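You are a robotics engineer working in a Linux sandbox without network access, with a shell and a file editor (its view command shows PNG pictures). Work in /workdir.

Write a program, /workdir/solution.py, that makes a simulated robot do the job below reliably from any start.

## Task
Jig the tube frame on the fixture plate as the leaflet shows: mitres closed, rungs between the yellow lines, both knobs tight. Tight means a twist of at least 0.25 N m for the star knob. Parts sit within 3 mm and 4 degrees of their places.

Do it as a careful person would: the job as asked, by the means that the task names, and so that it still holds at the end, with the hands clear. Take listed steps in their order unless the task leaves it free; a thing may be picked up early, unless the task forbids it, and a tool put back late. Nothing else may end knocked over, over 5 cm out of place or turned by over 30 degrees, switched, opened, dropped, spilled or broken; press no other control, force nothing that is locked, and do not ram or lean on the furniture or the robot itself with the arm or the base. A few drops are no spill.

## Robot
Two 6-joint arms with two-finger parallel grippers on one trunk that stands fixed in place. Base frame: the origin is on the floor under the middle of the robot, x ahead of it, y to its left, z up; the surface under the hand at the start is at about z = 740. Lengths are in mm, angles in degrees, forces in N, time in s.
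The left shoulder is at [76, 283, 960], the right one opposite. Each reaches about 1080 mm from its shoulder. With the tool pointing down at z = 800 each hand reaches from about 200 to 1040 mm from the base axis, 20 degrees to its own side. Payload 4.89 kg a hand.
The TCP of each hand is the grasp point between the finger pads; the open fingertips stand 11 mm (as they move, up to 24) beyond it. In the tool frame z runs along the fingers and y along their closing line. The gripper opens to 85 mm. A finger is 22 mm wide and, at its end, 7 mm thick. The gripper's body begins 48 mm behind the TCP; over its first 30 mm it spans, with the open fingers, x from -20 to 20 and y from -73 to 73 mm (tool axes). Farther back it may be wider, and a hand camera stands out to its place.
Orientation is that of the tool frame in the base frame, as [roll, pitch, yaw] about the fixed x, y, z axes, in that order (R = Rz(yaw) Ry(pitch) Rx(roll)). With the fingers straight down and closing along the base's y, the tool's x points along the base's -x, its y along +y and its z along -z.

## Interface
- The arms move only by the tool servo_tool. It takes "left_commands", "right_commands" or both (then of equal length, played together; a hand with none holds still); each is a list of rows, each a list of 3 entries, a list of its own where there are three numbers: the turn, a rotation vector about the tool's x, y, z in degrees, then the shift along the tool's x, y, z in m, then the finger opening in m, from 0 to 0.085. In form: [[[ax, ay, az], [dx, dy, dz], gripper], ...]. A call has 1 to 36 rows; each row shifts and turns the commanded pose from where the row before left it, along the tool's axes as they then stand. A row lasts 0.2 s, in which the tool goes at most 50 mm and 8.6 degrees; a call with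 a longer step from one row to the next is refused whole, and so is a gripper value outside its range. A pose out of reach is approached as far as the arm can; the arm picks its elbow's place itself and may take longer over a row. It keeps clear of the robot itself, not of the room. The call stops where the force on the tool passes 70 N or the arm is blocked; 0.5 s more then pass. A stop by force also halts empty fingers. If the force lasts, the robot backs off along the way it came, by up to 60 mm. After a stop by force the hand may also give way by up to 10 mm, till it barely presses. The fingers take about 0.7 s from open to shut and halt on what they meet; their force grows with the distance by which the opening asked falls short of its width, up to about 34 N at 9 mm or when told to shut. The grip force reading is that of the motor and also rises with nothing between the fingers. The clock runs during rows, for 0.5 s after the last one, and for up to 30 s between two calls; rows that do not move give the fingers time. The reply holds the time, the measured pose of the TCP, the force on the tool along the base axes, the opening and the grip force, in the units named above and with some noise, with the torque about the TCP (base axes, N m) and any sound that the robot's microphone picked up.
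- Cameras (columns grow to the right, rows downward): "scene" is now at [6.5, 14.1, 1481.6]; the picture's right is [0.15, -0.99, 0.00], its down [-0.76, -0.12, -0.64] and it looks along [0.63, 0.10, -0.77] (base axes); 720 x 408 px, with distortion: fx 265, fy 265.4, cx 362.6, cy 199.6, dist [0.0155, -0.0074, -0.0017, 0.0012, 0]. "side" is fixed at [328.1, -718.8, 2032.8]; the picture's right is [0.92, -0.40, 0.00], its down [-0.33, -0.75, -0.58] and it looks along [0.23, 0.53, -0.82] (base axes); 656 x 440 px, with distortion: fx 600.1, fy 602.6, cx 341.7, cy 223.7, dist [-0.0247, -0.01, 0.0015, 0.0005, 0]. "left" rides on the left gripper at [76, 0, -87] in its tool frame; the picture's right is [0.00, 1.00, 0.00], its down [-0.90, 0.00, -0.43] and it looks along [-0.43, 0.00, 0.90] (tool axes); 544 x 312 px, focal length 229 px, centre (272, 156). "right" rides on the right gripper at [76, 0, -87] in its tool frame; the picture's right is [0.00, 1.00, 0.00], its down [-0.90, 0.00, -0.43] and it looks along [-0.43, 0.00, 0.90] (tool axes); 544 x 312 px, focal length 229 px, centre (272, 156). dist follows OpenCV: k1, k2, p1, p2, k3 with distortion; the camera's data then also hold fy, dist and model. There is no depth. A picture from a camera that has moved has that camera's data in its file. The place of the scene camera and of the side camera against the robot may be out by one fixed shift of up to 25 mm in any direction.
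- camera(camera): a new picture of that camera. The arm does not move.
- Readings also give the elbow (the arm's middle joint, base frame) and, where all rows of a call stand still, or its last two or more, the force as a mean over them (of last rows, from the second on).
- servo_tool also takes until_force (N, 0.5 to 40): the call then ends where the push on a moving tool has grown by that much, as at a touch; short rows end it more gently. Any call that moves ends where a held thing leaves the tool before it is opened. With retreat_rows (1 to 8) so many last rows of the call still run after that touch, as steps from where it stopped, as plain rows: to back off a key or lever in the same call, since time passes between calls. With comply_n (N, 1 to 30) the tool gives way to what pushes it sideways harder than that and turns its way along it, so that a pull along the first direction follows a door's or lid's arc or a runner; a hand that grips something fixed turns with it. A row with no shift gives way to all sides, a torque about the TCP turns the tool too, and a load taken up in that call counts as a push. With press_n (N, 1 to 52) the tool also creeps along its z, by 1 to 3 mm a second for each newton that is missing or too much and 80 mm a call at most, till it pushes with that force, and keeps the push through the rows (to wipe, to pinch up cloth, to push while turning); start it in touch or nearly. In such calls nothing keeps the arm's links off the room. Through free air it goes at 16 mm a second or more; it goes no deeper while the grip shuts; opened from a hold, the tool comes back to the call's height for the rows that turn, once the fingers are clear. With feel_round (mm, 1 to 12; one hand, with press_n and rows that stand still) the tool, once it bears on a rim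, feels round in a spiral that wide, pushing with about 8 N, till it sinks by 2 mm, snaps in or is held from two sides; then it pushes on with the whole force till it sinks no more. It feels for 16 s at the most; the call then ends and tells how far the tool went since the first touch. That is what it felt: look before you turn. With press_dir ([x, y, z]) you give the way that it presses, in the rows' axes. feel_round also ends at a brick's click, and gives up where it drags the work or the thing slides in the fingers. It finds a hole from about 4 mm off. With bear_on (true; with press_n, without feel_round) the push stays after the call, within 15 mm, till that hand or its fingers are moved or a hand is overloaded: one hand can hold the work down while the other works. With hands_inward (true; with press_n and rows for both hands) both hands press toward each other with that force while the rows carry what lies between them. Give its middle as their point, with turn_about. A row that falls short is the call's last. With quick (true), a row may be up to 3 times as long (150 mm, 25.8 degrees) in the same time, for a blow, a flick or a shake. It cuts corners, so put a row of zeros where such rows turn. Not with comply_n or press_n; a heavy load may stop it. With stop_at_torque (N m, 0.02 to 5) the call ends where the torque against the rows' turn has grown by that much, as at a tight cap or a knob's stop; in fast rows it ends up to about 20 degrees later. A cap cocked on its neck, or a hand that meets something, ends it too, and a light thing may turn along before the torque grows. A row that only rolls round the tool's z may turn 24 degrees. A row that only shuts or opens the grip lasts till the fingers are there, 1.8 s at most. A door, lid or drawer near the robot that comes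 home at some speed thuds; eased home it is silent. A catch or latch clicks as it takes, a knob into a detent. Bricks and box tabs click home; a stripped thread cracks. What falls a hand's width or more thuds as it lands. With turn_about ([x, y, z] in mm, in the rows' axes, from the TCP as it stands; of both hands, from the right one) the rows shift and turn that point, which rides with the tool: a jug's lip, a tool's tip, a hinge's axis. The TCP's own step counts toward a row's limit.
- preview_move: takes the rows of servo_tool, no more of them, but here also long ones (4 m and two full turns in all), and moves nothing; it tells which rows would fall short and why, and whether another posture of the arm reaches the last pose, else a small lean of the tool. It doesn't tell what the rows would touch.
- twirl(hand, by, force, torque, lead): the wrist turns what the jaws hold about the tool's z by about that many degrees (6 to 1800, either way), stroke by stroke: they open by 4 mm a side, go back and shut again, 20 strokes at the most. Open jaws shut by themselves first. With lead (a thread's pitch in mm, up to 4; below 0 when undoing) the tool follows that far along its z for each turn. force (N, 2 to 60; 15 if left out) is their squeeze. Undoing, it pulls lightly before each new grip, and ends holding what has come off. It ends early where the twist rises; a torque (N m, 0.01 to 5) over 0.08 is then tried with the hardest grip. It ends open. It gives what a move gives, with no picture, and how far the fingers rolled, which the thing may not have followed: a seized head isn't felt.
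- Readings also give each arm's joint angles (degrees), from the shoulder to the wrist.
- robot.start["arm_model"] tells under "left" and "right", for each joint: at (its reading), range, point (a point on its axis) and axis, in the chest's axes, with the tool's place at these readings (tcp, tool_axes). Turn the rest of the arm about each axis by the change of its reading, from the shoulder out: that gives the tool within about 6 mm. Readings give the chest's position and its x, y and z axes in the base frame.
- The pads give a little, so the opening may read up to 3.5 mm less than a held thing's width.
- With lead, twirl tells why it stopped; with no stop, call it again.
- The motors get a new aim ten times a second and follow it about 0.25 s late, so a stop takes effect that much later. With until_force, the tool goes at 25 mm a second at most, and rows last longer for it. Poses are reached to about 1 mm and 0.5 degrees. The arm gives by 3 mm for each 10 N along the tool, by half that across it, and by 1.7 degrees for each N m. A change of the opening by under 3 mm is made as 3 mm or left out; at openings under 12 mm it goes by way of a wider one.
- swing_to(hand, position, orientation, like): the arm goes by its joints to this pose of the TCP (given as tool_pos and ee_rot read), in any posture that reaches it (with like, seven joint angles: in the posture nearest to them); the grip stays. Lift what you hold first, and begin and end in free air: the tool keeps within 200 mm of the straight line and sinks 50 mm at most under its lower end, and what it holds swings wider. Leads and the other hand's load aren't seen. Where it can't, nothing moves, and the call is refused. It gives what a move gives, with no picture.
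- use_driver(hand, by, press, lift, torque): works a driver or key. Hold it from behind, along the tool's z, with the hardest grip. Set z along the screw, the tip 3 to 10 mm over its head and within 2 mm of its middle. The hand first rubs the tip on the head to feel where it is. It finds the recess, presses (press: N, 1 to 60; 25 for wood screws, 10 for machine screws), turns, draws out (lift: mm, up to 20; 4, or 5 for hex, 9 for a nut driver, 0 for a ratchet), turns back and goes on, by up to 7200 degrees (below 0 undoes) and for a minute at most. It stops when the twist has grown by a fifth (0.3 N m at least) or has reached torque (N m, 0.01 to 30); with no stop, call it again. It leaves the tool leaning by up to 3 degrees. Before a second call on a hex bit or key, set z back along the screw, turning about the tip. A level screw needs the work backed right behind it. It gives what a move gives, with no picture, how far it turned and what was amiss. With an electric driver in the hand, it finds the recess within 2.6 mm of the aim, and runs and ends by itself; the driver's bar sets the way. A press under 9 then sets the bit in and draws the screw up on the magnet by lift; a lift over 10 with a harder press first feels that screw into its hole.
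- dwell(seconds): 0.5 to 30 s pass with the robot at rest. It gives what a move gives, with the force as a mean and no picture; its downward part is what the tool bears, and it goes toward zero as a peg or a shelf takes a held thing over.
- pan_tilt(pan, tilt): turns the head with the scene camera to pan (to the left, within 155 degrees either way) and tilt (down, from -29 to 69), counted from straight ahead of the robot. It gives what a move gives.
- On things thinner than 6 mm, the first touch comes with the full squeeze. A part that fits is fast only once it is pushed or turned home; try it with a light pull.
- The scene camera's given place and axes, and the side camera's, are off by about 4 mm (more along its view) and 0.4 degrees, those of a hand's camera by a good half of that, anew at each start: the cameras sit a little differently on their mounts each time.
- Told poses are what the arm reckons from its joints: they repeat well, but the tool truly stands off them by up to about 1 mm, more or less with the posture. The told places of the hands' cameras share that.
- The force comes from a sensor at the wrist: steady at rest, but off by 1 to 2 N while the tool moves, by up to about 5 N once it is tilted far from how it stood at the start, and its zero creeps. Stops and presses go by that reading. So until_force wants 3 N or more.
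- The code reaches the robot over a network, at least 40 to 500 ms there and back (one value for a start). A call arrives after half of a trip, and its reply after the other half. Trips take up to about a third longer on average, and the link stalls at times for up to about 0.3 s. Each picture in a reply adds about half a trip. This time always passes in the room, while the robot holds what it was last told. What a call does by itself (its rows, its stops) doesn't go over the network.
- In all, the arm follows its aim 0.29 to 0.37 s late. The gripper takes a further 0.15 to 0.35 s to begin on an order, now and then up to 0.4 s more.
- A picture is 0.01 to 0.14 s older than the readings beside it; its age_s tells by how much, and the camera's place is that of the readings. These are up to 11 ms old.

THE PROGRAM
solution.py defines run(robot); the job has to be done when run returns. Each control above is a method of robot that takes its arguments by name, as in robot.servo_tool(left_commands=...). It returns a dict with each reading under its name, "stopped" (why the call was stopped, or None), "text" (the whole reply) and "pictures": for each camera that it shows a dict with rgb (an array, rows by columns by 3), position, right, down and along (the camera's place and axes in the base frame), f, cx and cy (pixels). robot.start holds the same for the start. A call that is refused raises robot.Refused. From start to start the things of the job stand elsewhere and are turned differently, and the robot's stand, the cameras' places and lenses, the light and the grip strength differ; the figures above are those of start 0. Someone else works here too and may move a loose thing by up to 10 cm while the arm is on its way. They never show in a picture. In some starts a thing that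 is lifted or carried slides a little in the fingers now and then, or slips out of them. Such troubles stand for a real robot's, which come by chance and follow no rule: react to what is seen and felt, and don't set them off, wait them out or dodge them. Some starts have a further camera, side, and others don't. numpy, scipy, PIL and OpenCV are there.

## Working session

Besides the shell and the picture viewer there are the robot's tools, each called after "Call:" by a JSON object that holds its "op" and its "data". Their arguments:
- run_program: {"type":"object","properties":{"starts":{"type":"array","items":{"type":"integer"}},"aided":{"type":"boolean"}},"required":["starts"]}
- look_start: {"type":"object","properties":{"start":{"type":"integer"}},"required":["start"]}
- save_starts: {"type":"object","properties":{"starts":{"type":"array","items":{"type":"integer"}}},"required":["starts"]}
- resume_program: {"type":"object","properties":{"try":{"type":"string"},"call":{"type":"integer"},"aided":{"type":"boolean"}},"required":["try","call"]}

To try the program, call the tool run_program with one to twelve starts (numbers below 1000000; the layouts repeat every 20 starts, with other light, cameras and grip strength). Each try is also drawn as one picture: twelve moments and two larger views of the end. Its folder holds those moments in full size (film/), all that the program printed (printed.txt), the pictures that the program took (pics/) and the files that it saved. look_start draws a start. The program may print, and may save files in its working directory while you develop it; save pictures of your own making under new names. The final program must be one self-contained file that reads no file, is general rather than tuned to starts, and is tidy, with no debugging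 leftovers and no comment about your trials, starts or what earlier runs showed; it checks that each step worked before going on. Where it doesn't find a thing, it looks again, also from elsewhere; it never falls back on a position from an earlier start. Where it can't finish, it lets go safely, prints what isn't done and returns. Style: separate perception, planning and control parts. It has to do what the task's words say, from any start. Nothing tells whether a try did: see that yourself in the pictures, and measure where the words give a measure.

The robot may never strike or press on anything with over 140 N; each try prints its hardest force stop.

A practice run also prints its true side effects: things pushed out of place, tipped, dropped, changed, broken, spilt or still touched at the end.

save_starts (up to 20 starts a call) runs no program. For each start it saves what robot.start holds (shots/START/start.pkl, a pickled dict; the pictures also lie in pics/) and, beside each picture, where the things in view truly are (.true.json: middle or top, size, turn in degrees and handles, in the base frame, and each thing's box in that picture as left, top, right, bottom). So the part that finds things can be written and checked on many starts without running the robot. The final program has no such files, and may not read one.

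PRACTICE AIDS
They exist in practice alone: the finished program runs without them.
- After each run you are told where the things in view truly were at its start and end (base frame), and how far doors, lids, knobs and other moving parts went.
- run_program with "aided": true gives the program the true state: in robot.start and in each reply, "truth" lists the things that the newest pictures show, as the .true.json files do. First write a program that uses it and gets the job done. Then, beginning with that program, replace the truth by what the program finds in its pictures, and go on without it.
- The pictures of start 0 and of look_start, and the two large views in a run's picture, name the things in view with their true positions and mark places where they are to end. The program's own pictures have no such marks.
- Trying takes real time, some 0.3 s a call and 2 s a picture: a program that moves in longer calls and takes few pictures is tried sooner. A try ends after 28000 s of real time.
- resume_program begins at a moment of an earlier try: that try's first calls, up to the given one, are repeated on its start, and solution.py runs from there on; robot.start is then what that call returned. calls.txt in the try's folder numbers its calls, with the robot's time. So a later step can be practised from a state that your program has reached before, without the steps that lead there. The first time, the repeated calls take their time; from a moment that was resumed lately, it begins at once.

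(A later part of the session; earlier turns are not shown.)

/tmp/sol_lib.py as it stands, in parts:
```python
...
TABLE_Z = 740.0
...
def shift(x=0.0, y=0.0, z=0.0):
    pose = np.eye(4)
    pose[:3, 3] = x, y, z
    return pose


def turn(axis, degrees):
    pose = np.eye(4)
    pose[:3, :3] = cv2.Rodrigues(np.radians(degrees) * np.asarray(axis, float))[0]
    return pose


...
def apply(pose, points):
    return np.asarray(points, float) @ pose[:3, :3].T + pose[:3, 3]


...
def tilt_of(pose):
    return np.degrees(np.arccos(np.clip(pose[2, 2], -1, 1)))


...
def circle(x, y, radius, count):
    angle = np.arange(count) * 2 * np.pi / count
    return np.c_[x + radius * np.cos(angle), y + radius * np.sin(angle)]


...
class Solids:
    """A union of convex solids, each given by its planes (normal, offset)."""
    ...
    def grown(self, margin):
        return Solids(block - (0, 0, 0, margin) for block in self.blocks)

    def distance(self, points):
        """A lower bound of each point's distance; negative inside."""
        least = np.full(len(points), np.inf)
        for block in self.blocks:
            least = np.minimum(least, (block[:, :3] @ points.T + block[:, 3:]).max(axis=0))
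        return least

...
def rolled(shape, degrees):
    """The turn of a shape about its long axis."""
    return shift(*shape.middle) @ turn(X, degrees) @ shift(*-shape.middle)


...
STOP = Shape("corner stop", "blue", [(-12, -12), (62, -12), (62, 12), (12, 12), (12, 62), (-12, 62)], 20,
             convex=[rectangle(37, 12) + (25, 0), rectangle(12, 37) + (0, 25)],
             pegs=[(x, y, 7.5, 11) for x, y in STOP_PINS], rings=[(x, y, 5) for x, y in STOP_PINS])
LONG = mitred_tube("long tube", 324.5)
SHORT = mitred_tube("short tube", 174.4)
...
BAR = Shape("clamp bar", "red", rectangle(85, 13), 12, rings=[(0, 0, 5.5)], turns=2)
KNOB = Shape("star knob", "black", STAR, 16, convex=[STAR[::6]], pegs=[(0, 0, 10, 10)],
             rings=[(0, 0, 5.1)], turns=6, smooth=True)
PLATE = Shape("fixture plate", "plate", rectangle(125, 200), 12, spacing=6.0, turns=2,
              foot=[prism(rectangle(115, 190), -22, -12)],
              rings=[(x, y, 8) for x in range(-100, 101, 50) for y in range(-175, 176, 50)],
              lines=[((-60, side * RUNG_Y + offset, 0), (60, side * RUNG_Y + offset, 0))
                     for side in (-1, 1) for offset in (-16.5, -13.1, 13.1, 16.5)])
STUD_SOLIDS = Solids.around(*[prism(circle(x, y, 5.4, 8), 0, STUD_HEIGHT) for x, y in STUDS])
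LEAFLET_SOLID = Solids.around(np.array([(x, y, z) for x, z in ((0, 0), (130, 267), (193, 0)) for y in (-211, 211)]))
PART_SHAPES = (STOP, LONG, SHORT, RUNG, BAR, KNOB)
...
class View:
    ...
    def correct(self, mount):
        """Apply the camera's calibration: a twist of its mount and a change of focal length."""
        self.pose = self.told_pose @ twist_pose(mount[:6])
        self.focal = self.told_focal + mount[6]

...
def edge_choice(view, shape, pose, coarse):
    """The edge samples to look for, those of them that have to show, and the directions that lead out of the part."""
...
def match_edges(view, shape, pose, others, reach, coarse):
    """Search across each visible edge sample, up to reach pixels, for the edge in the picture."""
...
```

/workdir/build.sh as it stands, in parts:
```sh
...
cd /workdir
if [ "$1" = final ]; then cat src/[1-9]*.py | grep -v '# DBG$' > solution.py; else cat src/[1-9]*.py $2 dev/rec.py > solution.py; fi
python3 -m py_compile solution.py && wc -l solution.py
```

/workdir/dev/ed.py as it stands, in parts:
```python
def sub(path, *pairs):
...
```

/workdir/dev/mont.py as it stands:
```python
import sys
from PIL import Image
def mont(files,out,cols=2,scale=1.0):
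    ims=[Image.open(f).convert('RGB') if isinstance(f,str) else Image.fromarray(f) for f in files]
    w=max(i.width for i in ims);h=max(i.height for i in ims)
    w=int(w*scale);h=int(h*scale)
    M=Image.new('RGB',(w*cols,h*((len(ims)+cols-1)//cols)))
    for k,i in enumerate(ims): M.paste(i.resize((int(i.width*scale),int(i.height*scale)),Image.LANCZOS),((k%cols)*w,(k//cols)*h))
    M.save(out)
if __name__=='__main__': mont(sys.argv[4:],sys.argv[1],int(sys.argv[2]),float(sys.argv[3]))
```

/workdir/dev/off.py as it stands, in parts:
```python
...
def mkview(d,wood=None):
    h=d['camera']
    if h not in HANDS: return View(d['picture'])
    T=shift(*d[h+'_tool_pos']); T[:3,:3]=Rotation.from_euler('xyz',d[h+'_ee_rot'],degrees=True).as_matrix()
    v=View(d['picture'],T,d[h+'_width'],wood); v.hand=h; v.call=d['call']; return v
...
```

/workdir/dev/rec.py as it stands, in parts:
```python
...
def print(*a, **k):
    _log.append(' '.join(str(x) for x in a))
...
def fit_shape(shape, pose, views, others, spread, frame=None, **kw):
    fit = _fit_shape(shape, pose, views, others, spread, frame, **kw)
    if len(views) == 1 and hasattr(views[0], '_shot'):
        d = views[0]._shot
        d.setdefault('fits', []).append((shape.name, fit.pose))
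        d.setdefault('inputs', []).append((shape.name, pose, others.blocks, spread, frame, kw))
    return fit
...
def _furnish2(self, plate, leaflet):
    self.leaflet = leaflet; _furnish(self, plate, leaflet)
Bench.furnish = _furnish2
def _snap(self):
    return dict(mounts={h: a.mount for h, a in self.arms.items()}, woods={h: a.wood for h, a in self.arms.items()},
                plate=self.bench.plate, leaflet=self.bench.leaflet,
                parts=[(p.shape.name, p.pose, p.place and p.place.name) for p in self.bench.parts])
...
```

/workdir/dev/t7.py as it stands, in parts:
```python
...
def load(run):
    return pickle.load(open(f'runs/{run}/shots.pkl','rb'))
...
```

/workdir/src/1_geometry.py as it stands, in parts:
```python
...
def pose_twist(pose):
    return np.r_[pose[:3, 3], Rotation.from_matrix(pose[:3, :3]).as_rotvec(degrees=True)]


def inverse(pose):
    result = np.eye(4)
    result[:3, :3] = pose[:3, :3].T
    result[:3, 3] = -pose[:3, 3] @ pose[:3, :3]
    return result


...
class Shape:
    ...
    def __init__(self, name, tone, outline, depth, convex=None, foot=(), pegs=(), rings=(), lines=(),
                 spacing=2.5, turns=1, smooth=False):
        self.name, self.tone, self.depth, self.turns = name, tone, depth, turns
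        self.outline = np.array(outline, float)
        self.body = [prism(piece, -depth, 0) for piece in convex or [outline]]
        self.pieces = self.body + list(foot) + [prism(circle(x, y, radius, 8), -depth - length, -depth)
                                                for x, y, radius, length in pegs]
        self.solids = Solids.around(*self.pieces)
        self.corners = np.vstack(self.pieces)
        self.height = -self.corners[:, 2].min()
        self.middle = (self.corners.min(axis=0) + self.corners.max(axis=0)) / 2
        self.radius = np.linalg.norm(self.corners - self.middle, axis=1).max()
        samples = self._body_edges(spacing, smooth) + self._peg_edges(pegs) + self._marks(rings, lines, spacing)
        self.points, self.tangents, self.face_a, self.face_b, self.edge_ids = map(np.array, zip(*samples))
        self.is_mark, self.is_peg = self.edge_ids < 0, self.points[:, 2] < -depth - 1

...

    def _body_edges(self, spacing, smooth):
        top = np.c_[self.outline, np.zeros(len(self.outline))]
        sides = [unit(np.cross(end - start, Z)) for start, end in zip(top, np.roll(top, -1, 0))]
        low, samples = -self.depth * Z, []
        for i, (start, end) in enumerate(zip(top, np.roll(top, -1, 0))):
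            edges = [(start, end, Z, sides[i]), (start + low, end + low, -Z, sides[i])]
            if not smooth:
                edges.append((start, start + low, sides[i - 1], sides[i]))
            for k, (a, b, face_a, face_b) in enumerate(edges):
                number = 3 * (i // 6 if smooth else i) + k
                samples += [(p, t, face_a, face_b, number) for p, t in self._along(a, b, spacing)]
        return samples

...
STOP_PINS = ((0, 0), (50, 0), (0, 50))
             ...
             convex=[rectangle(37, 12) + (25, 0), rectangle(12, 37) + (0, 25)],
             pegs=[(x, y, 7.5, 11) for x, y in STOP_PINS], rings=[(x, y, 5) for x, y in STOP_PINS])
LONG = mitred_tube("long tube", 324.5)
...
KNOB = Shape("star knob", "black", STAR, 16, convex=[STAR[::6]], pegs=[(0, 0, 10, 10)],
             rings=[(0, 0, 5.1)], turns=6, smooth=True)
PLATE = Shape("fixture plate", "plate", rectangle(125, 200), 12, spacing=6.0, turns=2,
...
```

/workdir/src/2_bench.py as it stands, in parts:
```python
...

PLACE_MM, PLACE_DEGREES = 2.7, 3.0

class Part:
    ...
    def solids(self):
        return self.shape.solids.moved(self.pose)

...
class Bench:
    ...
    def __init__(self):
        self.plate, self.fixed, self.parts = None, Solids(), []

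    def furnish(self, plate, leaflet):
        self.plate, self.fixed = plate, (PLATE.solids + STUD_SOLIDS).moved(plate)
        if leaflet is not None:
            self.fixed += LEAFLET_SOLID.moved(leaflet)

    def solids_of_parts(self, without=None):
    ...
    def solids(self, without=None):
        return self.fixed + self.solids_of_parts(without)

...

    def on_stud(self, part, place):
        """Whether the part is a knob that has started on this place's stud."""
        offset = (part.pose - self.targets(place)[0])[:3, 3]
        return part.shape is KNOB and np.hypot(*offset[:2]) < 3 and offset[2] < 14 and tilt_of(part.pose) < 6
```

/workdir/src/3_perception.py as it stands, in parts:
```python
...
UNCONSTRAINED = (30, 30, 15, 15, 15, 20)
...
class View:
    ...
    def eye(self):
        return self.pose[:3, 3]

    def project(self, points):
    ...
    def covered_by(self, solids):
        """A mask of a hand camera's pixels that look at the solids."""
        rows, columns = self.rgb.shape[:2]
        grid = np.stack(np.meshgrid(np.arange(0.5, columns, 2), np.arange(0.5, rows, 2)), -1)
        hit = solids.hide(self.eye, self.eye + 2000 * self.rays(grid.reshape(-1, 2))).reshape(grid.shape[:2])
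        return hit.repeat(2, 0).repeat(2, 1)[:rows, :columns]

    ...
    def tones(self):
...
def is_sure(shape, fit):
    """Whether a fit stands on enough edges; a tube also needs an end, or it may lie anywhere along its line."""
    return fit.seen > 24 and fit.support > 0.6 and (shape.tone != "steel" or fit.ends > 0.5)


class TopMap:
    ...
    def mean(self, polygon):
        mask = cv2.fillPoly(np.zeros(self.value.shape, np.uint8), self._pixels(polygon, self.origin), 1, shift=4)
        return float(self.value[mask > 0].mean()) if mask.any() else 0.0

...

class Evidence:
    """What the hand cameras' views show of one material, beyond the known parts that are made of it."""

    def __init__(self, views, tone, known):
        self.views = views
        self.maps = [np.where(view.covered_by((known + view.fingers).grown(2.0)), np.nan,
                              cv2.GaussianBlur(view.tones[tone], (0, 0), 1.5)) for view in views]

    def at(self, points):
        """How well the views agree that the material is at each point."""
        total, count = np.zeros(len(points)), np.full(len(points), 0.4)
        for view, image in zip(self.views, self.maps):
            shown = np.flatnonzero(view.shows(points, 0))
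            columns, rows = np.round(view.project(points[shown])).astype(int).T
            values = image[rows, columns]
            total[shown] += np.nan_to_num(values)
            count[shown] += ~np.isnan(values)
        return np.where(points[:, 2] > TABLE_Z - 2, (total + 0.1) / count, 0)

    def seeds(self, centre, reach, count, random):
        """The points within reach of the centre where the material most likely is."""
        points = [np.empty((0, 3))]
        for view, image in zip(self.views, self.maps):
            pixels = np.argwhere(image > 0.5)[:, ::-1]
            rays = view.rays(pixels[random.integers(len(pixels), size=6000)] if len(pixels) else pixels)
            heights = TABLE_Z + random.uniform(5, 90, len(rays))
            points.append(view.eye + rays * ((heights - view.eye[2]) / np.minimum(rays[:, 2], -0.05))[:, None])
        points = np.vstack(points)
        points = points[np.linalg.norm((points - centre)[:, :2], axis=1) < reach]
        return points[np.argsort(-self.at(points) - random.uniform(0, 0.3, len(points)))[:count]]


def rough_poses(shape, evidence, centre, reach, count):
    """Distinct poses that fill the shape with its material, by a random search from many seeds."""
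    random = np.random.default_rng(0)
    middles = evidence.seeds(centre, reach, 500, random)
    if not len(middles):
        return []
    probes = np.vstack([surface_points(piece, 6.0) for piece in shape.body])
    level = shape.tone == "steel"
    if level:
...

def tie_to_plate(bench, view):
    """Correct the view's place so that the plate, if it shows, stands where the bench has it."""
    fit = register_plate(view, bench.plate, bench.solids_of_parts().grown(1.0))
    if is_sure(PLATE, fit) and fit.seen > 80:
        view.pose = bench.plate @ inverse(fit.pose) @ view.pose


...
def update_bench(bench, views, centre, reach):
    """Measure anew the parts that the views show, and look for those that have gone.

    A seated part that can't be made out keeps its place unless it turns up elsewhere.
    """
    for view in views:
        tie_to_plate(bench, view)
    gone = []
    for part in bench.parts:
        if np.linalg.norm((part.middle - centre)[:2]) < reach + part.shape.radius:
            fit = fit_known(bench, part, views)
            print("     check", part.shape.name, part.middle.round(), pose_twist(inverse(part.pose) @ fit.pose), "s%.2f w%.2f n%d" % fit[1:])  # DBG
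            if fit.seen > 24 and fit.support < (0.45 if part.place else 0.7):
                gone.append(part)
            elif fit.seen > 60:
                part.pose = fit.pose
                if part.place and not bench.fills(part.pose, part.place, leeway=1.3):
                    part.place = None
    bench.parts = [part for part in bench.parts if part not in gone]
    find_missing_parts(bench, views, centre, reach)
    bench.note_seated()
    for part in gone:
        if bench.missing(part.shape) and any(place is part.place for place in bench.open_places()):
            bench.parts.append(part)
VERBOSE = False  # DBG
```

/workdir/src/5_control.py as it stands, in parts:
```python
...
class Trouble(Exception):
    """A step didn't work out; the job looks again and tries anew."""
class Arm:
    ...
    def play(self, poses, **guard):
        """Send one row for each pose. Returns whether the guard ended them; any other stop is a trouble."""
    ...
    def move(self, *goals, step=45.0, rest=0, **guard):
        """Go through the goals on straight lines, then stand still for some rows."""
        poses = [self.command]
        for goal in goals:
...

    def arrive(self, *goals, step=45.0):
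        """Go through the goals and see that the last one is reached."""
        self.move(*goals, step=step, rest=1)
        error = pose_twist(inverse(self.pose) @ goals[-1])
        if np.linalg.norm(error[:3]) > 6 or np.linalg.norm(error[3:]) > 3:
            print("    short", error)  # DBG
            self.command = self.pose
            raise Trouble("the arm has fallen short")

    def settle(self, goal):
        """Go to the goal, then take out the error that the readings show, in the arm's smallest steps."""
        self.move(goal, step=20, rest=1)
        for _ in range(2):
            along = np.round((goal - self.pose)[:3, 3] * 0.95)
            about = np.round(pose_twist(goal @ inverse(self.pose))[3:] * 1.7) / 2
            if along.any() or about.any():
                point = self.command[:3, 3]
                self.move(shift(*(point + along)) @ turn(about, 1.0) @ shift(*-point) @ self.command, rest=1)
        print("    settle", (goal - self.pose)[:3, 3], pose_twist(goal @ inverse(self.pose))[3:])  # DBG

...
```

View /workdir/pics/b.png

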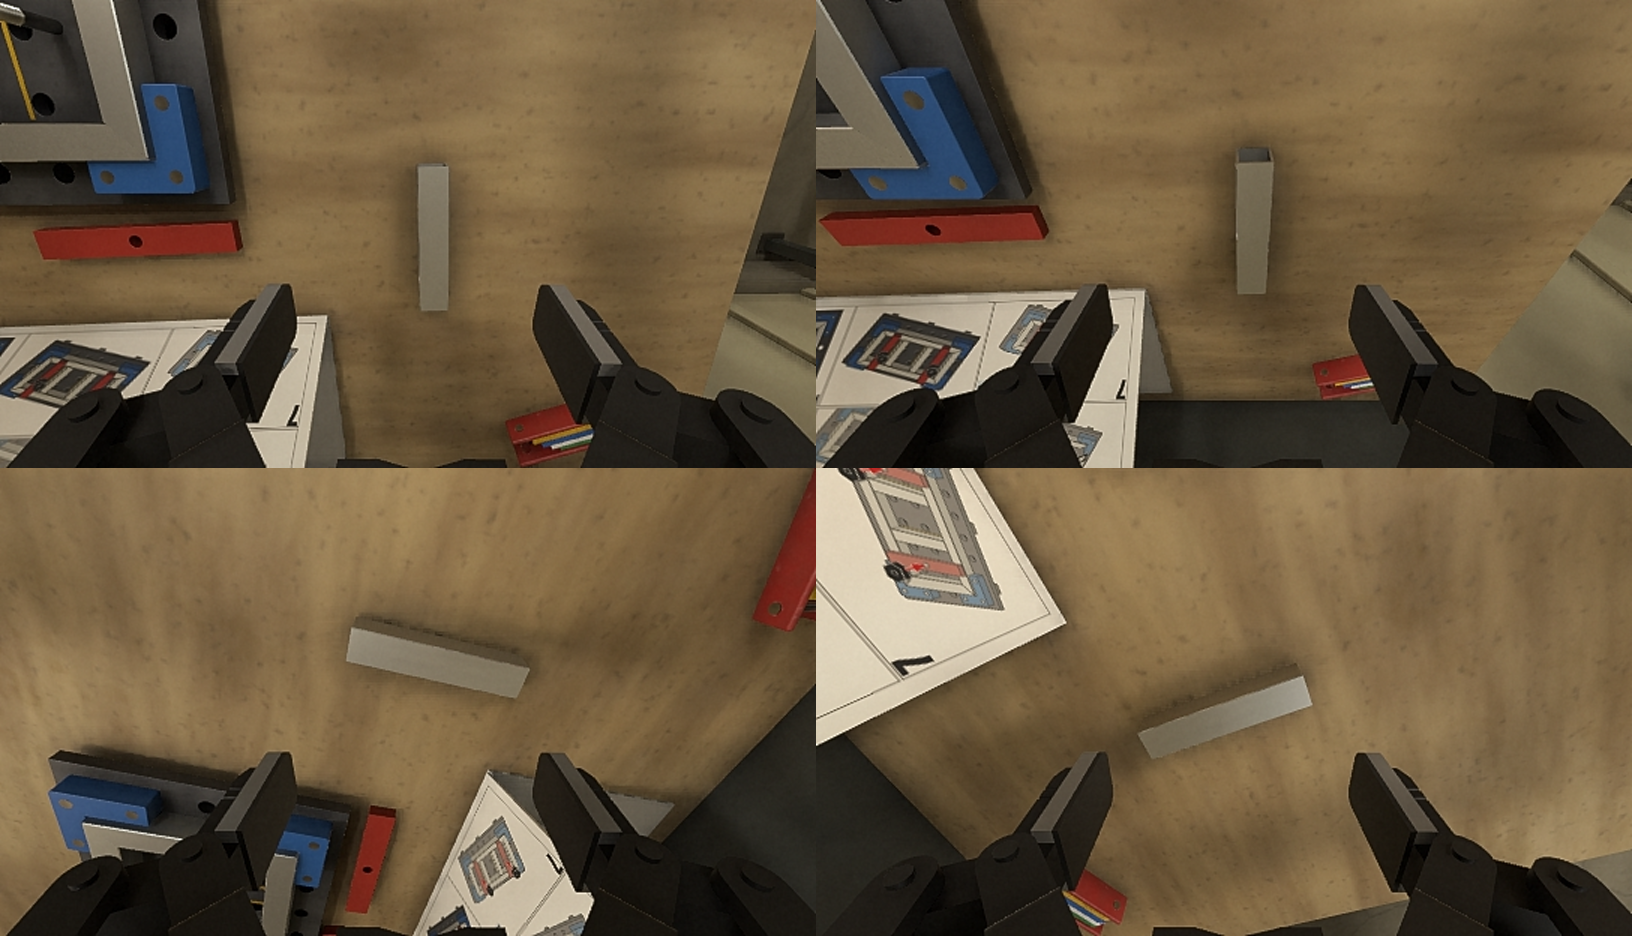

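```bash
cd /workdir && cat dev/ed.py && cat > /tmp/e1.py <<'E'
import sys; sys.path.insert(0,'dev')
from ed import sub
sub('src/3_perception.py',
(('class Evidence:','def tie_to_plate'),'''class Evidence:
    """What the hand cameras' views show of one material, apart from the things that are known to look like it."""

    def __init__(self, views, tone, lookalikes):
        self.views = views
        self.maps = [np.where(view.covered_by((lookalikes + view.fingers).grown(3.0)), 0,
                              cv2.GaussianBlur(view.tones[tone], (0, 0), 1.2) - 0.45) for view in views]

    def at(self, points):
        """For each view and point: positive where the material shows, negative where it doesn't, else zero."""
        values = np.zeros((len(self.views), len(points)))
        for view, image, row in zip(self.views, self.maps, values):
            pixels = np.round(view.project(points)).astype(int)
            shown = ((pixels >= 0) & (pixels < image.shape[::-1])).all(axis=1)
            row[shown] = image[pixels[shown, 1], pixels[shown, 0]]
        return np.where(points[:, 2] > TABLE_Z - 2, values, -0.5)

    def overlap(self, points, normals):
        """How much each sample of a face adds to the overlap of a thing's picture with the material."""
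        facing = [np.maximum(((view.eye - points) * normals).sum(1), 0) / np.linalg.norm(view.eye - points, axis=1)
                  for view in self.views]
        return (self.at(points) * facing).sum(0)

    def seeds(self, centre, reach, count, random):
        """The points within reach of the centre where the material most likely is."""
        points = [np.empty((0, 3))]
        for view, image in zip(self.views, self.maps):
            pixels = np.argwhere(image > 0.05)[:, ::-1]
            rays = view.rays(pixels[random.integers(len(pixels), size=6000)] if len(pixels) else pixels)
            heights = TABLE_Z + random.uniform(5, 90, len(rays))
            points.append(view.eye + rays * ((heights - view.eye[2]) / np.minimum(rays[:, 2], -0.05))[:, None])
        points = np.vstack(points)
        points = points[np.linalg.norm((points - centre)[:, :2], axis=1) < reach]
        return points[np.argsort(-self.at(points).sum(0) - random.uniform(0, 1, len(points)))[:count]]


def face_samples(shape, count, random):
    """Points spread evenly over the faces of a shape's body, from its middle, and their normals."""
    hulls = [ConvexHull(piece) for piece in shape.body]
    triangles = np.vstack([hull.points[hull.simplices] for hull in hulls])
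    areas = np.linalg.norm(np.cross(triangles[:, 1] - triangles[:, 0], triangles[:, 2] - triangles[:, 0]), axis=1)
    chosen = np.searchsorted(np.cumsum(areas) / areas.sum(), (np.arange(count) + 0.5) / count)
    points = (random.dirichlet((1, 1, 1), count)[:, :, None] * triangles[chosen]).sum(1)
    normals = np.vstack([hull.equations[:, :3] for hull in hulls])[chosen]
    keep = normals[:, 2] > 0.9 if shape.tone == "steel" else shape.solids.distance(points + normals) > 0
    return points[keep] - shape.middle, normals[keep]


def rough_poses(shape, evidence, centre, reach, count):
    """Distinct poses in which the shape covers its material, by a random search from many seeds.

    A tube mirrors the table in its sides, so only its upper face counts.
    """
    random = np.random.default_rng(0)
    middles = evidence.seeds(centre, reach, 300, random)
    if not len(middles):
        return []
    steel = shape.tone == "steel"
    probes, normals = face_samples(shape, 300 if steel else 140, random)
    turns = Rotation.from_quat(random.normal(size=(len(middles), 4)) * ((0, 0, 1, 1) if steel else 1))

    def score(middles, turns):
        axes = turns.as_matrix().transpose(0, 2, 1)
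        overlap = evidence.overlap((middles[:, None] + probes @ axes).reshape(-1, 3), (normals @ axes).reshape(-1, 3))
        return overlap.reshape(len(middles), -1).mean(1) - 10 * (steel & (axes[:, 2, 2] < 0.72))

    scores = score(middles, turns)
    for size in np.geomspace(0.6 * shape.radius, 1.0, 130):
        moved = middles + random.normal(size=middles.shape) * size * random.uniform(0, 0.7, (len(middles), 1))
        swing = random.normal(size=middles.shape) * size / shape.radius * random.uniform(0, 1.5, (len(middles), 1))
        turned = Rotation.from_rotvec(swing) * turns
        new = score(moved, turned)
        better = new > scores
        middles[better], scores[better] = moved[better], new[better]
        turns = Rotation.from_quat(np.where(better[:, None], turned.as_quat(), turns.as_quat()))
    poses = []
    for i in np.argsort(-scores):
        pose = shift(*middles[i]) @ turn(turns[i].as_rotvec(degrees=True), 1.0) @ shift(*-shape.middle)
        corners = apply(pose, shape.corners)
        if len(poses) < count and all(np.abs(corners - apply(other, shape.corners)).max() > 9 for other in poses):
            poses.append(pose)
    return poses


def find_fallen(shape, bench, views, centre, reach):
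    """The best fit for a part that may lie any way up, on the table or on other things; or None."""
    lookalikes = sum((part.solids for part in bench.parts if part.shape.tone == shape.tone), bench.leaflet)
    others, fits = bench.solids(), []
    lyings = [np.eye(4)]
    if shape in (LONG, SHORT):
        lyings = [rolled(shape, roll) for roll in (0, 90, 270)] + [turn(Z, 180)]
    for pose in rough_poses(shape, Evidence(views, shape.tone, lookalikes), centre, reach, 24 // len(lyings)):
        for lying in lyings:
            fit = fit_shape(shape, pose @ lying, views, others, UNCONSTRAINED, coarse=(6, 4, 3), fine=(3, 2, 2, 2))
            skin = apply(fit.pose, shape.skin)
            gap = min(others.distance(skin).min(), skin[:, 2].min() - TABLE_Z)
            print("       try", apply(fit.pose, shape.middle).round(), "tilt %.0f gap %.1f" % (tilt_of(fit.pose), gap), "s%.2f w%.2f n%d" % fit[1:]) if VERBOSE else 0  # DBG
            if is_sure(shape, fit) and abs(gap) < 4:
                fits.append(fit)
    fit = max(fits, key=lambda fit: fit.support, default=None)
    if fit and shape is BAR and tilt_of(fit.pose) > 90:
        return fit._replace(pose=fit.pose @ rolled(BAR, 180))
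    return fit


'''))
sub('src/2_bench.py',
('''        self.plate, self.fixed, self.parts = None, Solids(), []
''','''        self.plate, self.leaflet, self.fixed, self.parts = None, Solids(), Solids(), []
'''),
('''        self.plate, self.fixed = plate, (PLATE.solids + STUD_SOLIDS).moved(plate)
        if leaflet is not None:
            self.fixed += LEAFLET_SOLID.moved(leaflet)
''','''        self.plate, self.leaflet = plate, Solids() if leaflet is None else LEAFLET_SOLID.moved(leaflet)
        self.fixed = (PLATE.solids + STUD_SOLIDS).moved(plate) + self.leaflet
'''))
sub('dev/rec.py',('self.leaflet = leaflet; _furnish','self.leaflet_pose = leaflet; _furnish'),('leaflet=self.bench.leaflet,','leaflet=self.bench.leaflet_pose,'))
E
python3 /tmp/e1.py; for r in 013_start3 013_start9 013_start15 013_start7 014_start15 014_start10; do python3 dev/t7.py $r; done
```

```text
def sub(path, *pairs):
    s=open(path).read()
    for a,b in pairs:
        if isinstance(a,tuple):
            i=s.index(a[0]); j=s.index(a[1],i) if a[1] else len(s); s=s[:i]+b+s[j:]
        else:
            assert a in s,(path,a); s=s.replace(a,b)
    open(path,'w').write(s)
013_start3 107 corner stop (array([548.,  73., 755.]), 0, 's0.90 e1.00 n612') true {(548.0, 72.0, 756.0, 0)} 5s
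013_start3 138 long tube (array([749., 335., 751.]), 1, 's1.00 e1.00 n935') true {(749.0, 334.0, 752.0, 0)} 4s
013_start3 251 rung (array([932., 415., 751.]), 0, 's1.00 e1.00 n464') true {(933.0, 413.0, 752.0, 0)} 3s
013_start3 281 clamp bar (array([934., 161., 746.]), 1, 's1.00 e1.00 n517') true {(935.0, 159.0, 746.0, 0)} 5s
013_start3 296 clamp bar (array([935., 161., 746.]), 1, 's1.00 e1.00 n412') true {(935.0, 159.0, 746.0, 0)} 5s
013_start9 169 short tube (array([460.,  -0., 751.]), 3, 's0.96 e1.00 n584') true {(460.0, 1.0, 752.0, 0)} 3s
013_start9 192 short tube (array([460.,  -1., 751.]), 3, 's0.97 e0.98 n584') true {(460.0, 0.0, 752.0, 0)} 3s
013_start9 250 rung (array([745., 297., 751.]), 2, 's1.00 e1.00 n379') true {(745.0, 298.0, 752.0, 90)} 3s
013_start9 333 star knob (array([ 827., -506.,  753.]), 2, 's1.00 e1.00 n192') true {(826.0, -506.0, 753.0, 0)} 4s
013_start15 89 corner stop (array([ 996., -226.,  754.]), 1, 's0.76 e1.00 n666') true {(997.0, -226.0, 756.0, 0)} 6s
013_start15 116 corner stop (array([570.,  17., 775.]), 64, 's0.85 e1.00 n653') true {(571.0, 17.0, 775.0, 64)} 6s
013_start7 169 short tube (array([700., 363., 752.]), 1, 's1.00 e1.00 n584') true {(700.0, 363.0, 752.0, 0)} 4s
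013_start7 185 short tube (array([705., 190., 751.]), 3, 's0.94 e1.00 n584') true {(705.0, 190.0, 752.0, 0)} 4s
013_start7 238 rung (array([977., 302., 751.]), 2, 's1.00 e1.00 n441') true {(977.0, 302.0, 752.0, 180)} 3s
013_start7 282 clamp bar (array([ 676., -199.,  793.]), 0, 's0.96 e1.00 n646') true {(676.0, -199.0, 793.0, 0)} 6s
014_start15 86 corner stop (array([559.,  -0., 756.]), 0, 's0.78 e1.00 n718') true {(560.0, 0.0, 756.0, 0)} 5s
014_start15 181 short tube (array([721., 270., 752.]), 2, 's1.00 e1.00 n584') true {(722.0, 270.0, 752.0, 0)} 3s
014_start15 197 short tube (array([652., 492., 752.]), 1, 's0.99 e0.98 n584') true {(652.0, 493.0, 752.0, 0)} 3s
014_start15 226 short tube (array([747., 297., 752.]), 1, 's1.00 e1.00 n584') true {(748.0, 297.0, 752.0, 0)} 4s
014_start15 316 clamp bar (array([1021.,  399.,  745.]), 1, 's1.00 e1.00 n534') true {(1021.0, 399.0, 746.0, 0)} 5s
014_start10 184 rung (array([886., 454., 752.]), 1, 's0.95 e1.00 n464') true {(885.0, 454.0, 752.0, 0)} 3s
```

```bash
cd /workdir && cat > dev/stats.py <<'E'
import sys,re,glob,numpy as np
from collections import defaultdict
np.set_printoptions(precision=2,suppress=True,linewidth=200)
D=defaultdict(list)
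for pat in sys.argv[1:]:
  for f in sorted(glob.glob(f'runs/{pat}*/log.txt')):
    cur=None
    for l in open(f):
        m=re.match(r'\[\d+\] .*?(corner stop|long tube|short tube|rung|clamp bar|star knob):',l)
        if m: cur=m.group(1)
        m=re.match(r'    (seated|confirm|held1|held0|plate) \[(.*?)\] s([\d.]+) w([\d.]+) n(\d+)',l)
        if m: D[cur,m.group(1)].append([float(x) for x in m.group(2).split()]+[float(m.group(3)),float(m.group(5))])
for k in sorted(D,key=lambda k:(k[1],k[0])):
    a=np.array(D[k]); print(k,len(a),'med',np.median(a[:,:-2],0),'maxabs',np.abs(a[:,:-2]).max(0),'support',np.percentile(a[:,-2],[0,5,50]),'n',a[:,-1].min(), 'dist %.1f'%np.hypot(a[:,0],a[:,1]).max())
E
python3 dev/stats.py 014
```

```text
('clamp bar', 'confirm') 7 med [ 0.09 -0.1   0.04] maxabs [0.85 0.85 0.33] support [0.78 0.82 1.  ] n 107.0 dist 1.0
('corner stop', 'confirm') 19 med [ 0.07 -0.08  0.03] maxabs [0.77 1.34 0.51] support [0.63 0.66 0.78] n 145.0 dist 1.4
('long tube', 'confirm') 8 med [-0.33 -0.06 -0.12] maxabs [1.41 1.12 0.22] support [0.95 0.95 0.98] n 230.0 dist 1.5
('rung', 'confirm') 7 med [-0.17 -0.04 -0.05] maxabs [1.19 0.89 0.26] support [0.95 0.95 0.97] n 116.0 dist 1.2
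('short tube', 'confirm') 9 med [-0.5  -0.04  0.02] maxabs [0.78 1.64 0.34] support [0.96 0.96 1.  ] n 146.0 dist 1.6
('star knob', 'confirm') 8 med [-0.16  0.04  0.06] maxabs [0.77 0.8  0.85] support [1. 1. 1.] n 47.0 dist 0.8
('clamp bar', 'held0') 7 med [-0.14  0.31  0.94 -0.02 -0.05  0.14] maxabs [1.21 0.65 4.78 0.07 0.48 0.26] support [0.81 0.85 0.99] n 115.0 dist 1.2
('corner stop', 'held0') 19 med [-0.3  -0.26  0.68 -0.11 -0.21 -0.03] maxabs [1.71 1.13 2.43 0.66 1.15 0.31] support [0.67 0.68 0.76] n 161.0 dist 1.8
('long tube', 'held0') 8 med [ 0.31  0.14  0.71  0.01 -0.66  0.07] maxabs [0.77 0.8  1.18 0.11 1.01 0.56] support [0.94 0.95 0.97] n 99.0 dist 1.0
('rung', 'held0') 7 med [ 0.07  0.01  0.46  0.02 -0.49 -0.02] maxabs [0.57 0.65 1.52 0.03 1.24 0.24] support [0.86 0.87 0.92] n 90.0 dist 0.8
('short tube', 'held0') 9 med [ 0.41  0.02  0.19  0.   -0.26  0.06] maxabs [0.89 0.42 1.07 0.04 0.68 0.44] support [0.92 0.92 0.98] n 97.0 dist 0.9
('star knob', 'held0') 8 med [-0.17 -0.19 -0.06 -0.01  0.38  0.01] maxabs [0.73 0.75 0.79 0.18 0.87 0.06] support [0.8  0.8  0.89] n 52.0 dist 0.8
('clamp bar', 'held1') 6 med [-0.2  -0.11  0.67  0.01  0.6   0.13] maxabs [1.74 0.86 1.5  0.06 0.69 0.16] support [0.91 0.92 0.98] n 123.0 dist 1.9
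('corner stop', 'held1') 17 med [ 0.27 -0.12  0.47 -0.03 -0.59  0.02] maxabs [3.28 1.01 1.84 0.43 7.03 0.26] support [0.74 0.75 0.8 ] n 161.0 dist 3.3
('long tube', 'held1') 8 med [ 0.38 -0.02 -0.03  0.01  0.04  0.02] maxabs [0.9  0.29 0.9  0.04 0.62 0.49] support [0.97 0.97 0.99] n 98.0 dist 0.9
('rung', 'held1') 7 med [ 0.36  0.23  0.51 -0.01 -0.52  0.16] maxabs [1.8  0.59 2.26 0.05 7.06 0.38] support [0.74 0.78 0.92] n 90.0 dist 1.8
('short tube', 'held1') 6 med [ 0.68  0.18  0.2   0.02 -0.58 -0.12] maxabs [1.4  0.58 0.92 0.05 0.81 0.33] support [0.68 0.7  0.84] n 111.0 dist 1.4
('star knob', 'held1') 6 med [-0.46 -0.33  0.38  0.02  0.51 -0.01] maxabs [0.83 1.11 5.79 0.12 1.04 0.05] support [0.82 0.83 0.91] n 50.0 dist 1.2
('clamp bar', 'plate') 6 med [-0.24  0.07 -0.1   0.01  0.01  0.  ] maxabs [1.27 0.79 1.2  0.05 0.07 0.07] support [0.93 0.93 0.97] n 191.0 dist 1.3
('corner stop', 'plate') 16 med [-0.07 -0.59  0.04 -0.01  0.    0.02] maxabs [1.33 1.33 1.3  0.06 0.09 0.11] support [0.83 0.85 0.98] n 181.0 dist 1.5
('long tube', 'plate') 8 med [ 0.11 -0.05  0.04  0.   -0.02 -0.02] maxabs [0.23 1.3  1.05 0.05 0.05 0.08] support [0.8  0.84 0.94] n 330.0 dist 1.3
('rung', 'plate') 7 med [-0.15  0.41  0.03  0.    0.02 -0.01] maxabs [0.39 0.7  0.22 0.03 0.04 0.02] support [0.98 0.98 1.  ] n 208.0 dist 0.8
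('short tube', 'plate') 6 med [-0.16  0.26  0.24 -0.    0.01 -0.01] maxabs [0.67 0.65 0.38 0.05 0.03 0.04] support [0.86 0.89 0.97] n 356.0 dist 0.9
('star knob', 'plate') 6 med [-0.18 -0.05 -0.4  -0.01  0.    0.05] maxabs [1.52 0.97 1.05 0.05 0.08 0.11] support [0.94 0.94 0.95] n 265.0 dist 1.5
('clamp bar', 'seated') 6 med [-0.29  0.03 -0.01] maxabs [1.12 0.51 0.24] support [0.87 0.87 0.91] n 164.0 dist 1.1
('corner stop', 'seated') 16 med [-0.27 -0.22  0.  ] maxabs [0.61 0.65 0.37] support [0.75 0.76 0.82] n 173.0 dist 0.7
('long tube', 'seated') 8 med [-0.09  1.21 -0.03] maxabs [1.41 1.26 0.07] support [0.97 0.98 1.  ] n 234.0 dist 1.9
('rung', 'seated') 6 med [ 0.   -0.03  0.06] maxabs [0.   0.91 0.18] support [0.91 0.92 0.97] n 96.0 dist 0.9
('short tube', 'seated') 6 med [ 0.   -1.08  0.01] maxabs [0.01 1.38 0.52] support [0.99 0.99 1.  ] n 116.0 dist 1.4
('star knob', 'seated') 6 med [ 0.17 -0.06 17.04] maxabs [ 0.38  0.22 28.96] support [0.68 0.69 0.81] n 48.0 dist 0.4
```

```bash
cd /workdir && cat > dev/t8.py <<'E'
from off import *
from collections import defaultdict
sh={s.name:s for s in PART_SHAPES}[sys.argv[1]]
E=defaultdict(list); ims=[]
for run in sys.argv[2:]:
    D=pickle.load(open(f'runs/{run}/shots.pkl','rb'))
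    for d in D['shots']:
        fs=[(p,i) for (n,p),i in zip(d.get('fits',[]),d.get('inputs',[])) if n==sh.name]
        if not fs: continue
        v=mkview(d,d['wood']); v.correct(d['mount']); p,i=fs[0]
        if abs(p[2,3]-740-sh.height)>2 or d[d['camera']+'_width']<sh.depth+10: continue
        m=match_edges(v,sh,p,Solids(i[2]),2,False)
        t,h=Counter(sh.edge_ids[m.searched]),Counter(sh.edge_ids[m.found])
        s={int(e):round(h[e]/c,1) for e,c in sorted(t.items()) if c>=4}
        sup=np.mean(list(s.values()))
        print(run,d['call'],'%.2f'%sup,s)
        k=4; im=cv2.resize(v.rgb,None,fx=k,fy=k,interpolation=cv2.INTER_CUBIC)
        U=v.project(apply(p,sh.points))
        for j in m.searched: cv2.circle(im,tuple(np.int32((U[j]+.5)*k)),1,(0,255,0) if j in m.found else (255,0,0),-1)
        c=np.int32(U.mean(0)*k); im=cv2.getRectSubPix(im,(560,560),tuple(map(float,c))); ims.append((sup,im))
mont([im for _,im in sorted(ims,key=lambda x:x[0])[:6]],'pics/a.png',3)
E
python3 dev/t8.py "corner stop" 014_start4 014_start15 014_start10 | cut -c1-260
```

```text
014_start4 45 0.78 {-1: 1.0, 0: 1.0, 2: 0.0, 3: 1.0, 6: 1.0, 9: 1.0, 12: 1.0, 16: 1.0, 17: 0.0}
014_start4 60 0.84 {-1: 1.0, 0: 1.0, 2: 0.0, 3: 1.0, 6: 1.0, 9: 1.0, 12: 1.0, 16: 1.0, 17: 0.6}
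014_start4 76 0.79 {-1: 1.0, 0: 1.0, 2: 0.0, 3: 1.0, 6: 1.0, 9: 1.0, 12: 1.0, 16: 1.0, 17: 0.1}
014_start4 95 0.81 {-1: 1.0, 1: 1.0, 2: 0.0, 3: 1.0, 5: 0.3, 6: 1.0, 9: 1.0, 12: 1.0, 15: 1.0}
014_start15 45 0.74 {-1: 1.0, 1: 1.0, 2: 0.0, 3: 0.7, 5: 0.0, 6: 1.0, 9: 1.0, 12: 1.0, 15: 1.0}
014_start15 59 0.77 {-1: 1.0, 0: 1.0, 2: 0.0, 3: 1.0, 6: 1.0, 9: 0.9, 12: 1.0, 16: 1.0, 17: 0.0}
014_start15 75 0.70 {-1: 1.0, 1: 1.0, 2: 0.0, 3: 0.4, 5: 0.0, 6: 1.0, 9: 1.0, 12: 0.9, 15: 1.0}
014_start15 97 0.78 {-1: 1.0, 0: 1.0, 2: 0.0, 3: 1.0, 6: 1.0, 9: 1.0, 12: 1.0, 16: 1.0, 17: 0.0}
014_start15 113 0.66 {-1: 1.0, 1: 0.9, 2: 0.0, 3: 0.0, 5: 0.0, 6: 1.0, 9: 1.0, 12: 1.0, 15: 1.0}
014_start15 124 0.78 {-1: 1.0, 1: 1.0, 2: 0.0, 3: 1.0, 5: 0.0, 6: 1.0, 9: 1.0, 12: 1.0, 15: 1.0}
014_start10 45 0.78 {-1: 1.0, 1: 1.0, 2: 0.0, 3: 1.0, 5: 0.0, 6: 1.0, 9: 1.0, 12: 1.0, 15: 1.0}
014_start10 61 0.78 {-1: 1.0, 0: 1.0, 2: 0.0, 3: 1.0, 6: 1.0, 9: 1.0, 12: 1.0, 16: 1.0, 17: 0.0}
014_start10 78 0.77 {-1: 1.0, 0: 1.0, 2: 0.0, 3: 1.0, 6: 1.0, 9: 1.0, 12: 1.0, 16: 0.9, 17: 0.0}
014_start10 94 0.63 {-1: 1.0, 1: 1.0, 2: 0.0, 3: 0.2, 5: 0.0, 6: 0.8, 9: 1.0, 12: 0.7, 15: 1.0}
```

View /workdir/pics/a.png

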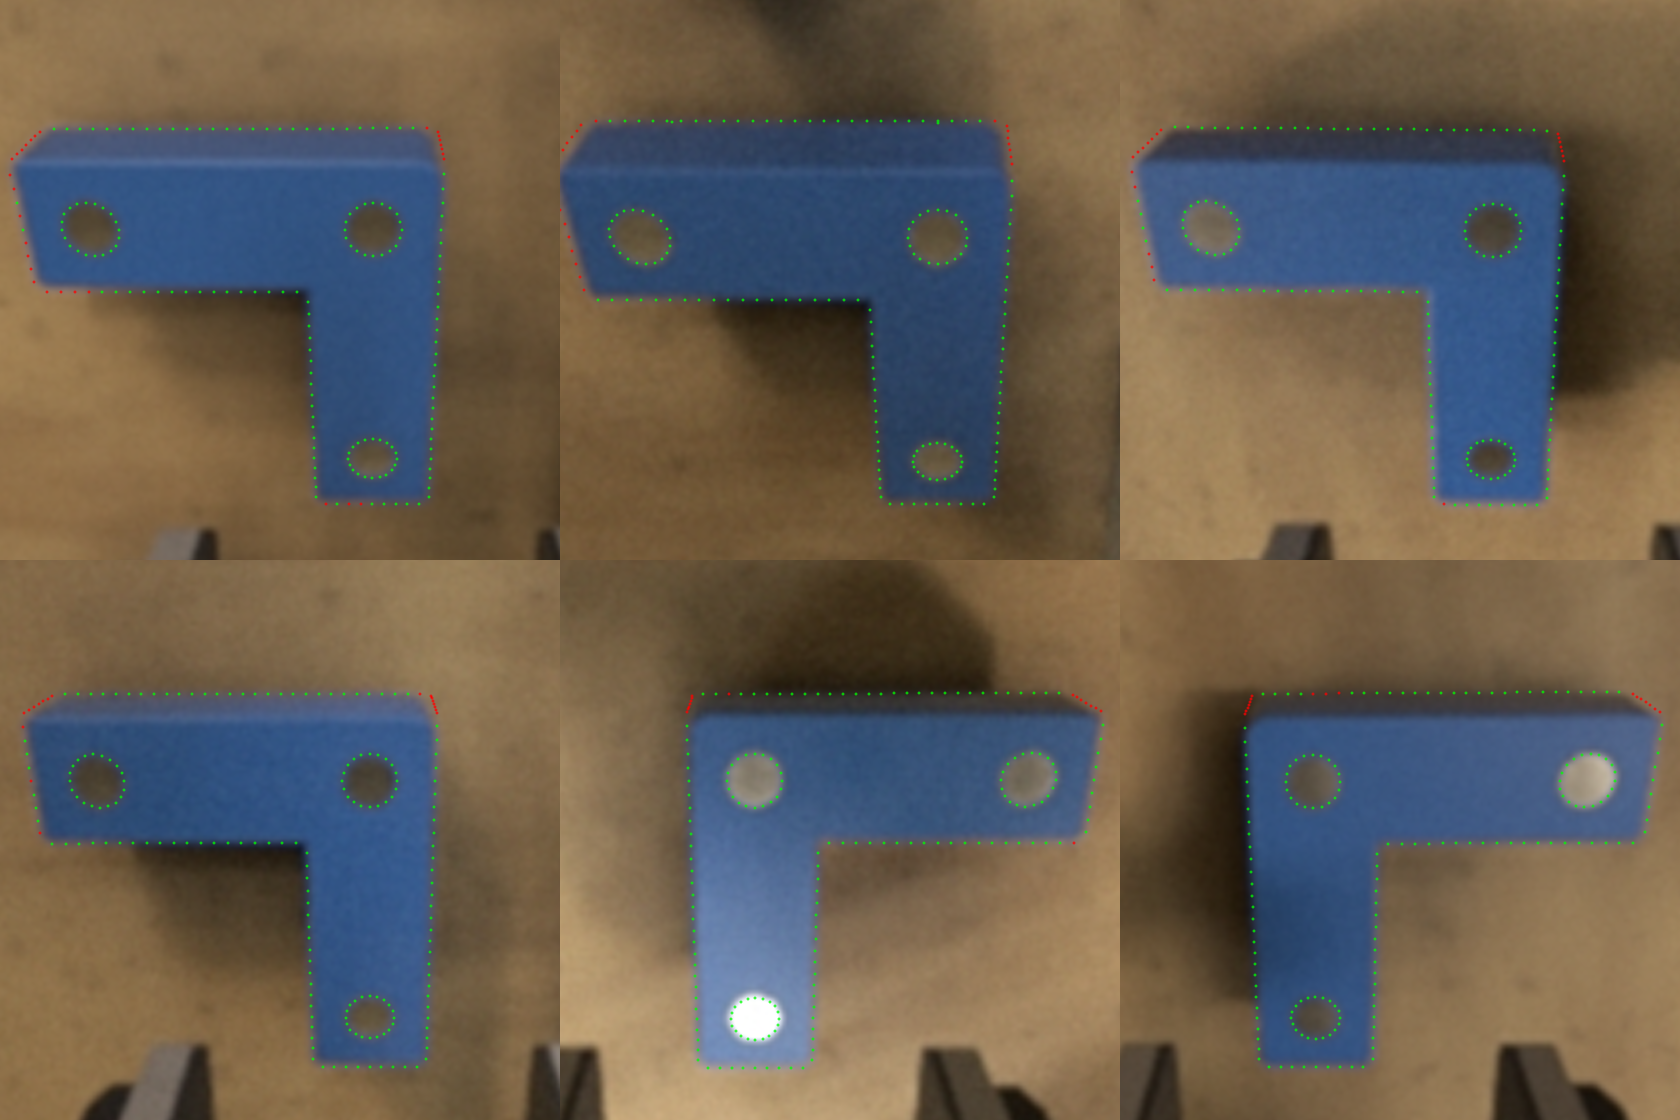

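```bash
cd /workdir && cat > dev/t9.py <<'E'
from off import *
from collections import defaultdict
E=defaultdict(list); SUP=defaultdict(list)
for run in sys.argv[1:]:
    D=pickle.load(open(f'runs/{run}/shots.pkl','rb'))
    for d in D['shots']:
      for sh in (STOP,BAR,KNOB):
        fs=[(p,i) for (n,p),i in zip(d.get('fits',[]),d.get('inputs',[])) if n==sh.name]
        if not fs: continue
        v=mkview(d,d['wood']); v.correct(d['mount']); p,i=fs[0]
        f=fit_shape(sh,i[1],[v],Solids(i[2]),i[3],i[4],**i[5]); p=f.pose; SUP[sh.name].append(f.support)
        m=match_edges(v,sh,p,Solids(i[2]),2,False)
        _,needed,_=edge_choice(v,sh,p,False)
        idx=[np.flatnonzero((sh.points==q).all(1))[0] for q in m.points]
        mm=m.offsets*np.linalg.norm(apply(p,m.points)-v.eye,axis=1)/229
        for j,o in zip(idx,mm):
            if needed[j] and 0<=sh.edge_ids[j]: E[sh.name,'peg' if sh.edge_ids[j]>=100 else 'top bottom upright'.split()[sh.edge_ids[j]%3]].append(o)
for k in sorted(E): print(k,len(E[k]),np.percentile(E[k],[10,50,90]))
for k in SUP: print(k,np.percentile(SUP[k],[0,5,25,50]))
E
python3 dev/t9.py 014_start4 014_start15 014_start10 014_start11
```

```text
('clamp bar', 'bottom') 40 [-0.09  0.09  0.25]
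('clamp bar', 'top') 3368 [-0.31 -0.    0.3 ]
('clamp bar', 'upright') 93 [-0.42 -0.16 -0.03]
('corner stop', 'bottom') 1957 [-0.36 -0.05  0.16]
('corner stop', 'peg') 23 [-0.55 -0.15  0.04]
('corner stop', 'top') 5067 [-0.5  -0.14  0.19]
('corner stop', 'upright') 797 [-1.42 -0.84 -0.45]
('star knob', 'bottom') 309 [-0.24  0.04  0.46]
('star knob', 'peg') 2 [-0.04  0.09  0.22]
('star knob', 'top') 515 [-0.31 -0.02  0.37]
corner stop [0.48 0.58 0.74 0.78]
clamp bar [0.67 0.72 0.91 0.97]
star knob [0.22 0.33 0.81 0.91]
```

```bash
cd /workdir && cat > /tmp/e2.py <<'E'
import sys; sys.path.insert(0,'dev')
from ed import sub
sub('src/1_geometry.py',
('spacing=2.5, turns=1, smooth=False):','spacing=2.5, turns=1, rounded=False):'),
('self._body_edges(spacing, smooth)','self._body_edges(spacing, rounded)'),
('def _body_edges(self, spacing, smooth):','def _body_edges(self, spacing, rounded):'),
('            if not smooth:','            if not rounded:'),
('number = 3 * (i // 6 if smooth else i) + k','number = 3 * (6 * i // len(top)) + k'),
('rings=[(x, y, 5) for x, y in STOP_PINS])','rings=[(x, y, 5) for x, y in STOP_PINS], rounded=True)'),
('turns=6, smooth=True)','turns=6, rounded=True)'))

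sub('src/2_bench.py',
('PLACE_MM, PLACE_DEGREES = 2.7, 3.0','PLACE_MM, PLACE_DEGREES = 2.5, 3.0'),
('''    def on_stud(self, part, place):''','''    def is_clamped(self, part):
        """Whether a bar lies across the seated part, or a tight knob holds it."""
        if part.place is None or part.shape is KNOB:
            return False
        if part.shape is BAR:
            return any(other.tight and np.linalg.norm(other.middle - part.middle) < 40 for other in self.parts)
        return any(other.shape is BAR and other.place for other in self.parts)

    def on_stud(self, part, place):'''))
sub('src/3_perception.py',
('''        if np.linalg.norm((part.middle - centre)[:2]) < reach + part.shape.radius:
''','''        if np.linalg.norm((part.middle - centre)[:2]) < reach + part.shape.radius and not bench.is_clamped(part):
'''),
('leeway=1.3','leeway=1.15'))
sub('src/5_control.py',
(('    def arrive(','    def settle('),'''    def arrive(self, *goals, step=45.0):
        """Go through the goals and see that the last one is reached."""
        self.move(*goals, step=step, rest=1)
        for _ in range(2):
            error = pose_twist(inverse(self.pose) @ goals[-1])
            if np.linalg.norm(error[:3]) < 6 and np.linalg.norm(error[3:]) < 3:
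                return
            print("    short", error)  # DBG
            self.play([self.command] * 3)
        self.command = self.pose
        raise Trouble("the arm has fallen short")

'''))
E
python3 /tmp/e2.py; python3 dev/t9.py 014_start4 014_start15 014_start10 014_start11 | tail -3
```

```text
corner stop [0.4  0.75 0.91 0.97]
clamp bar [0.67 0.72 0.91 0.97]
star knob [0.22 0.33 0.81 0.91]
```

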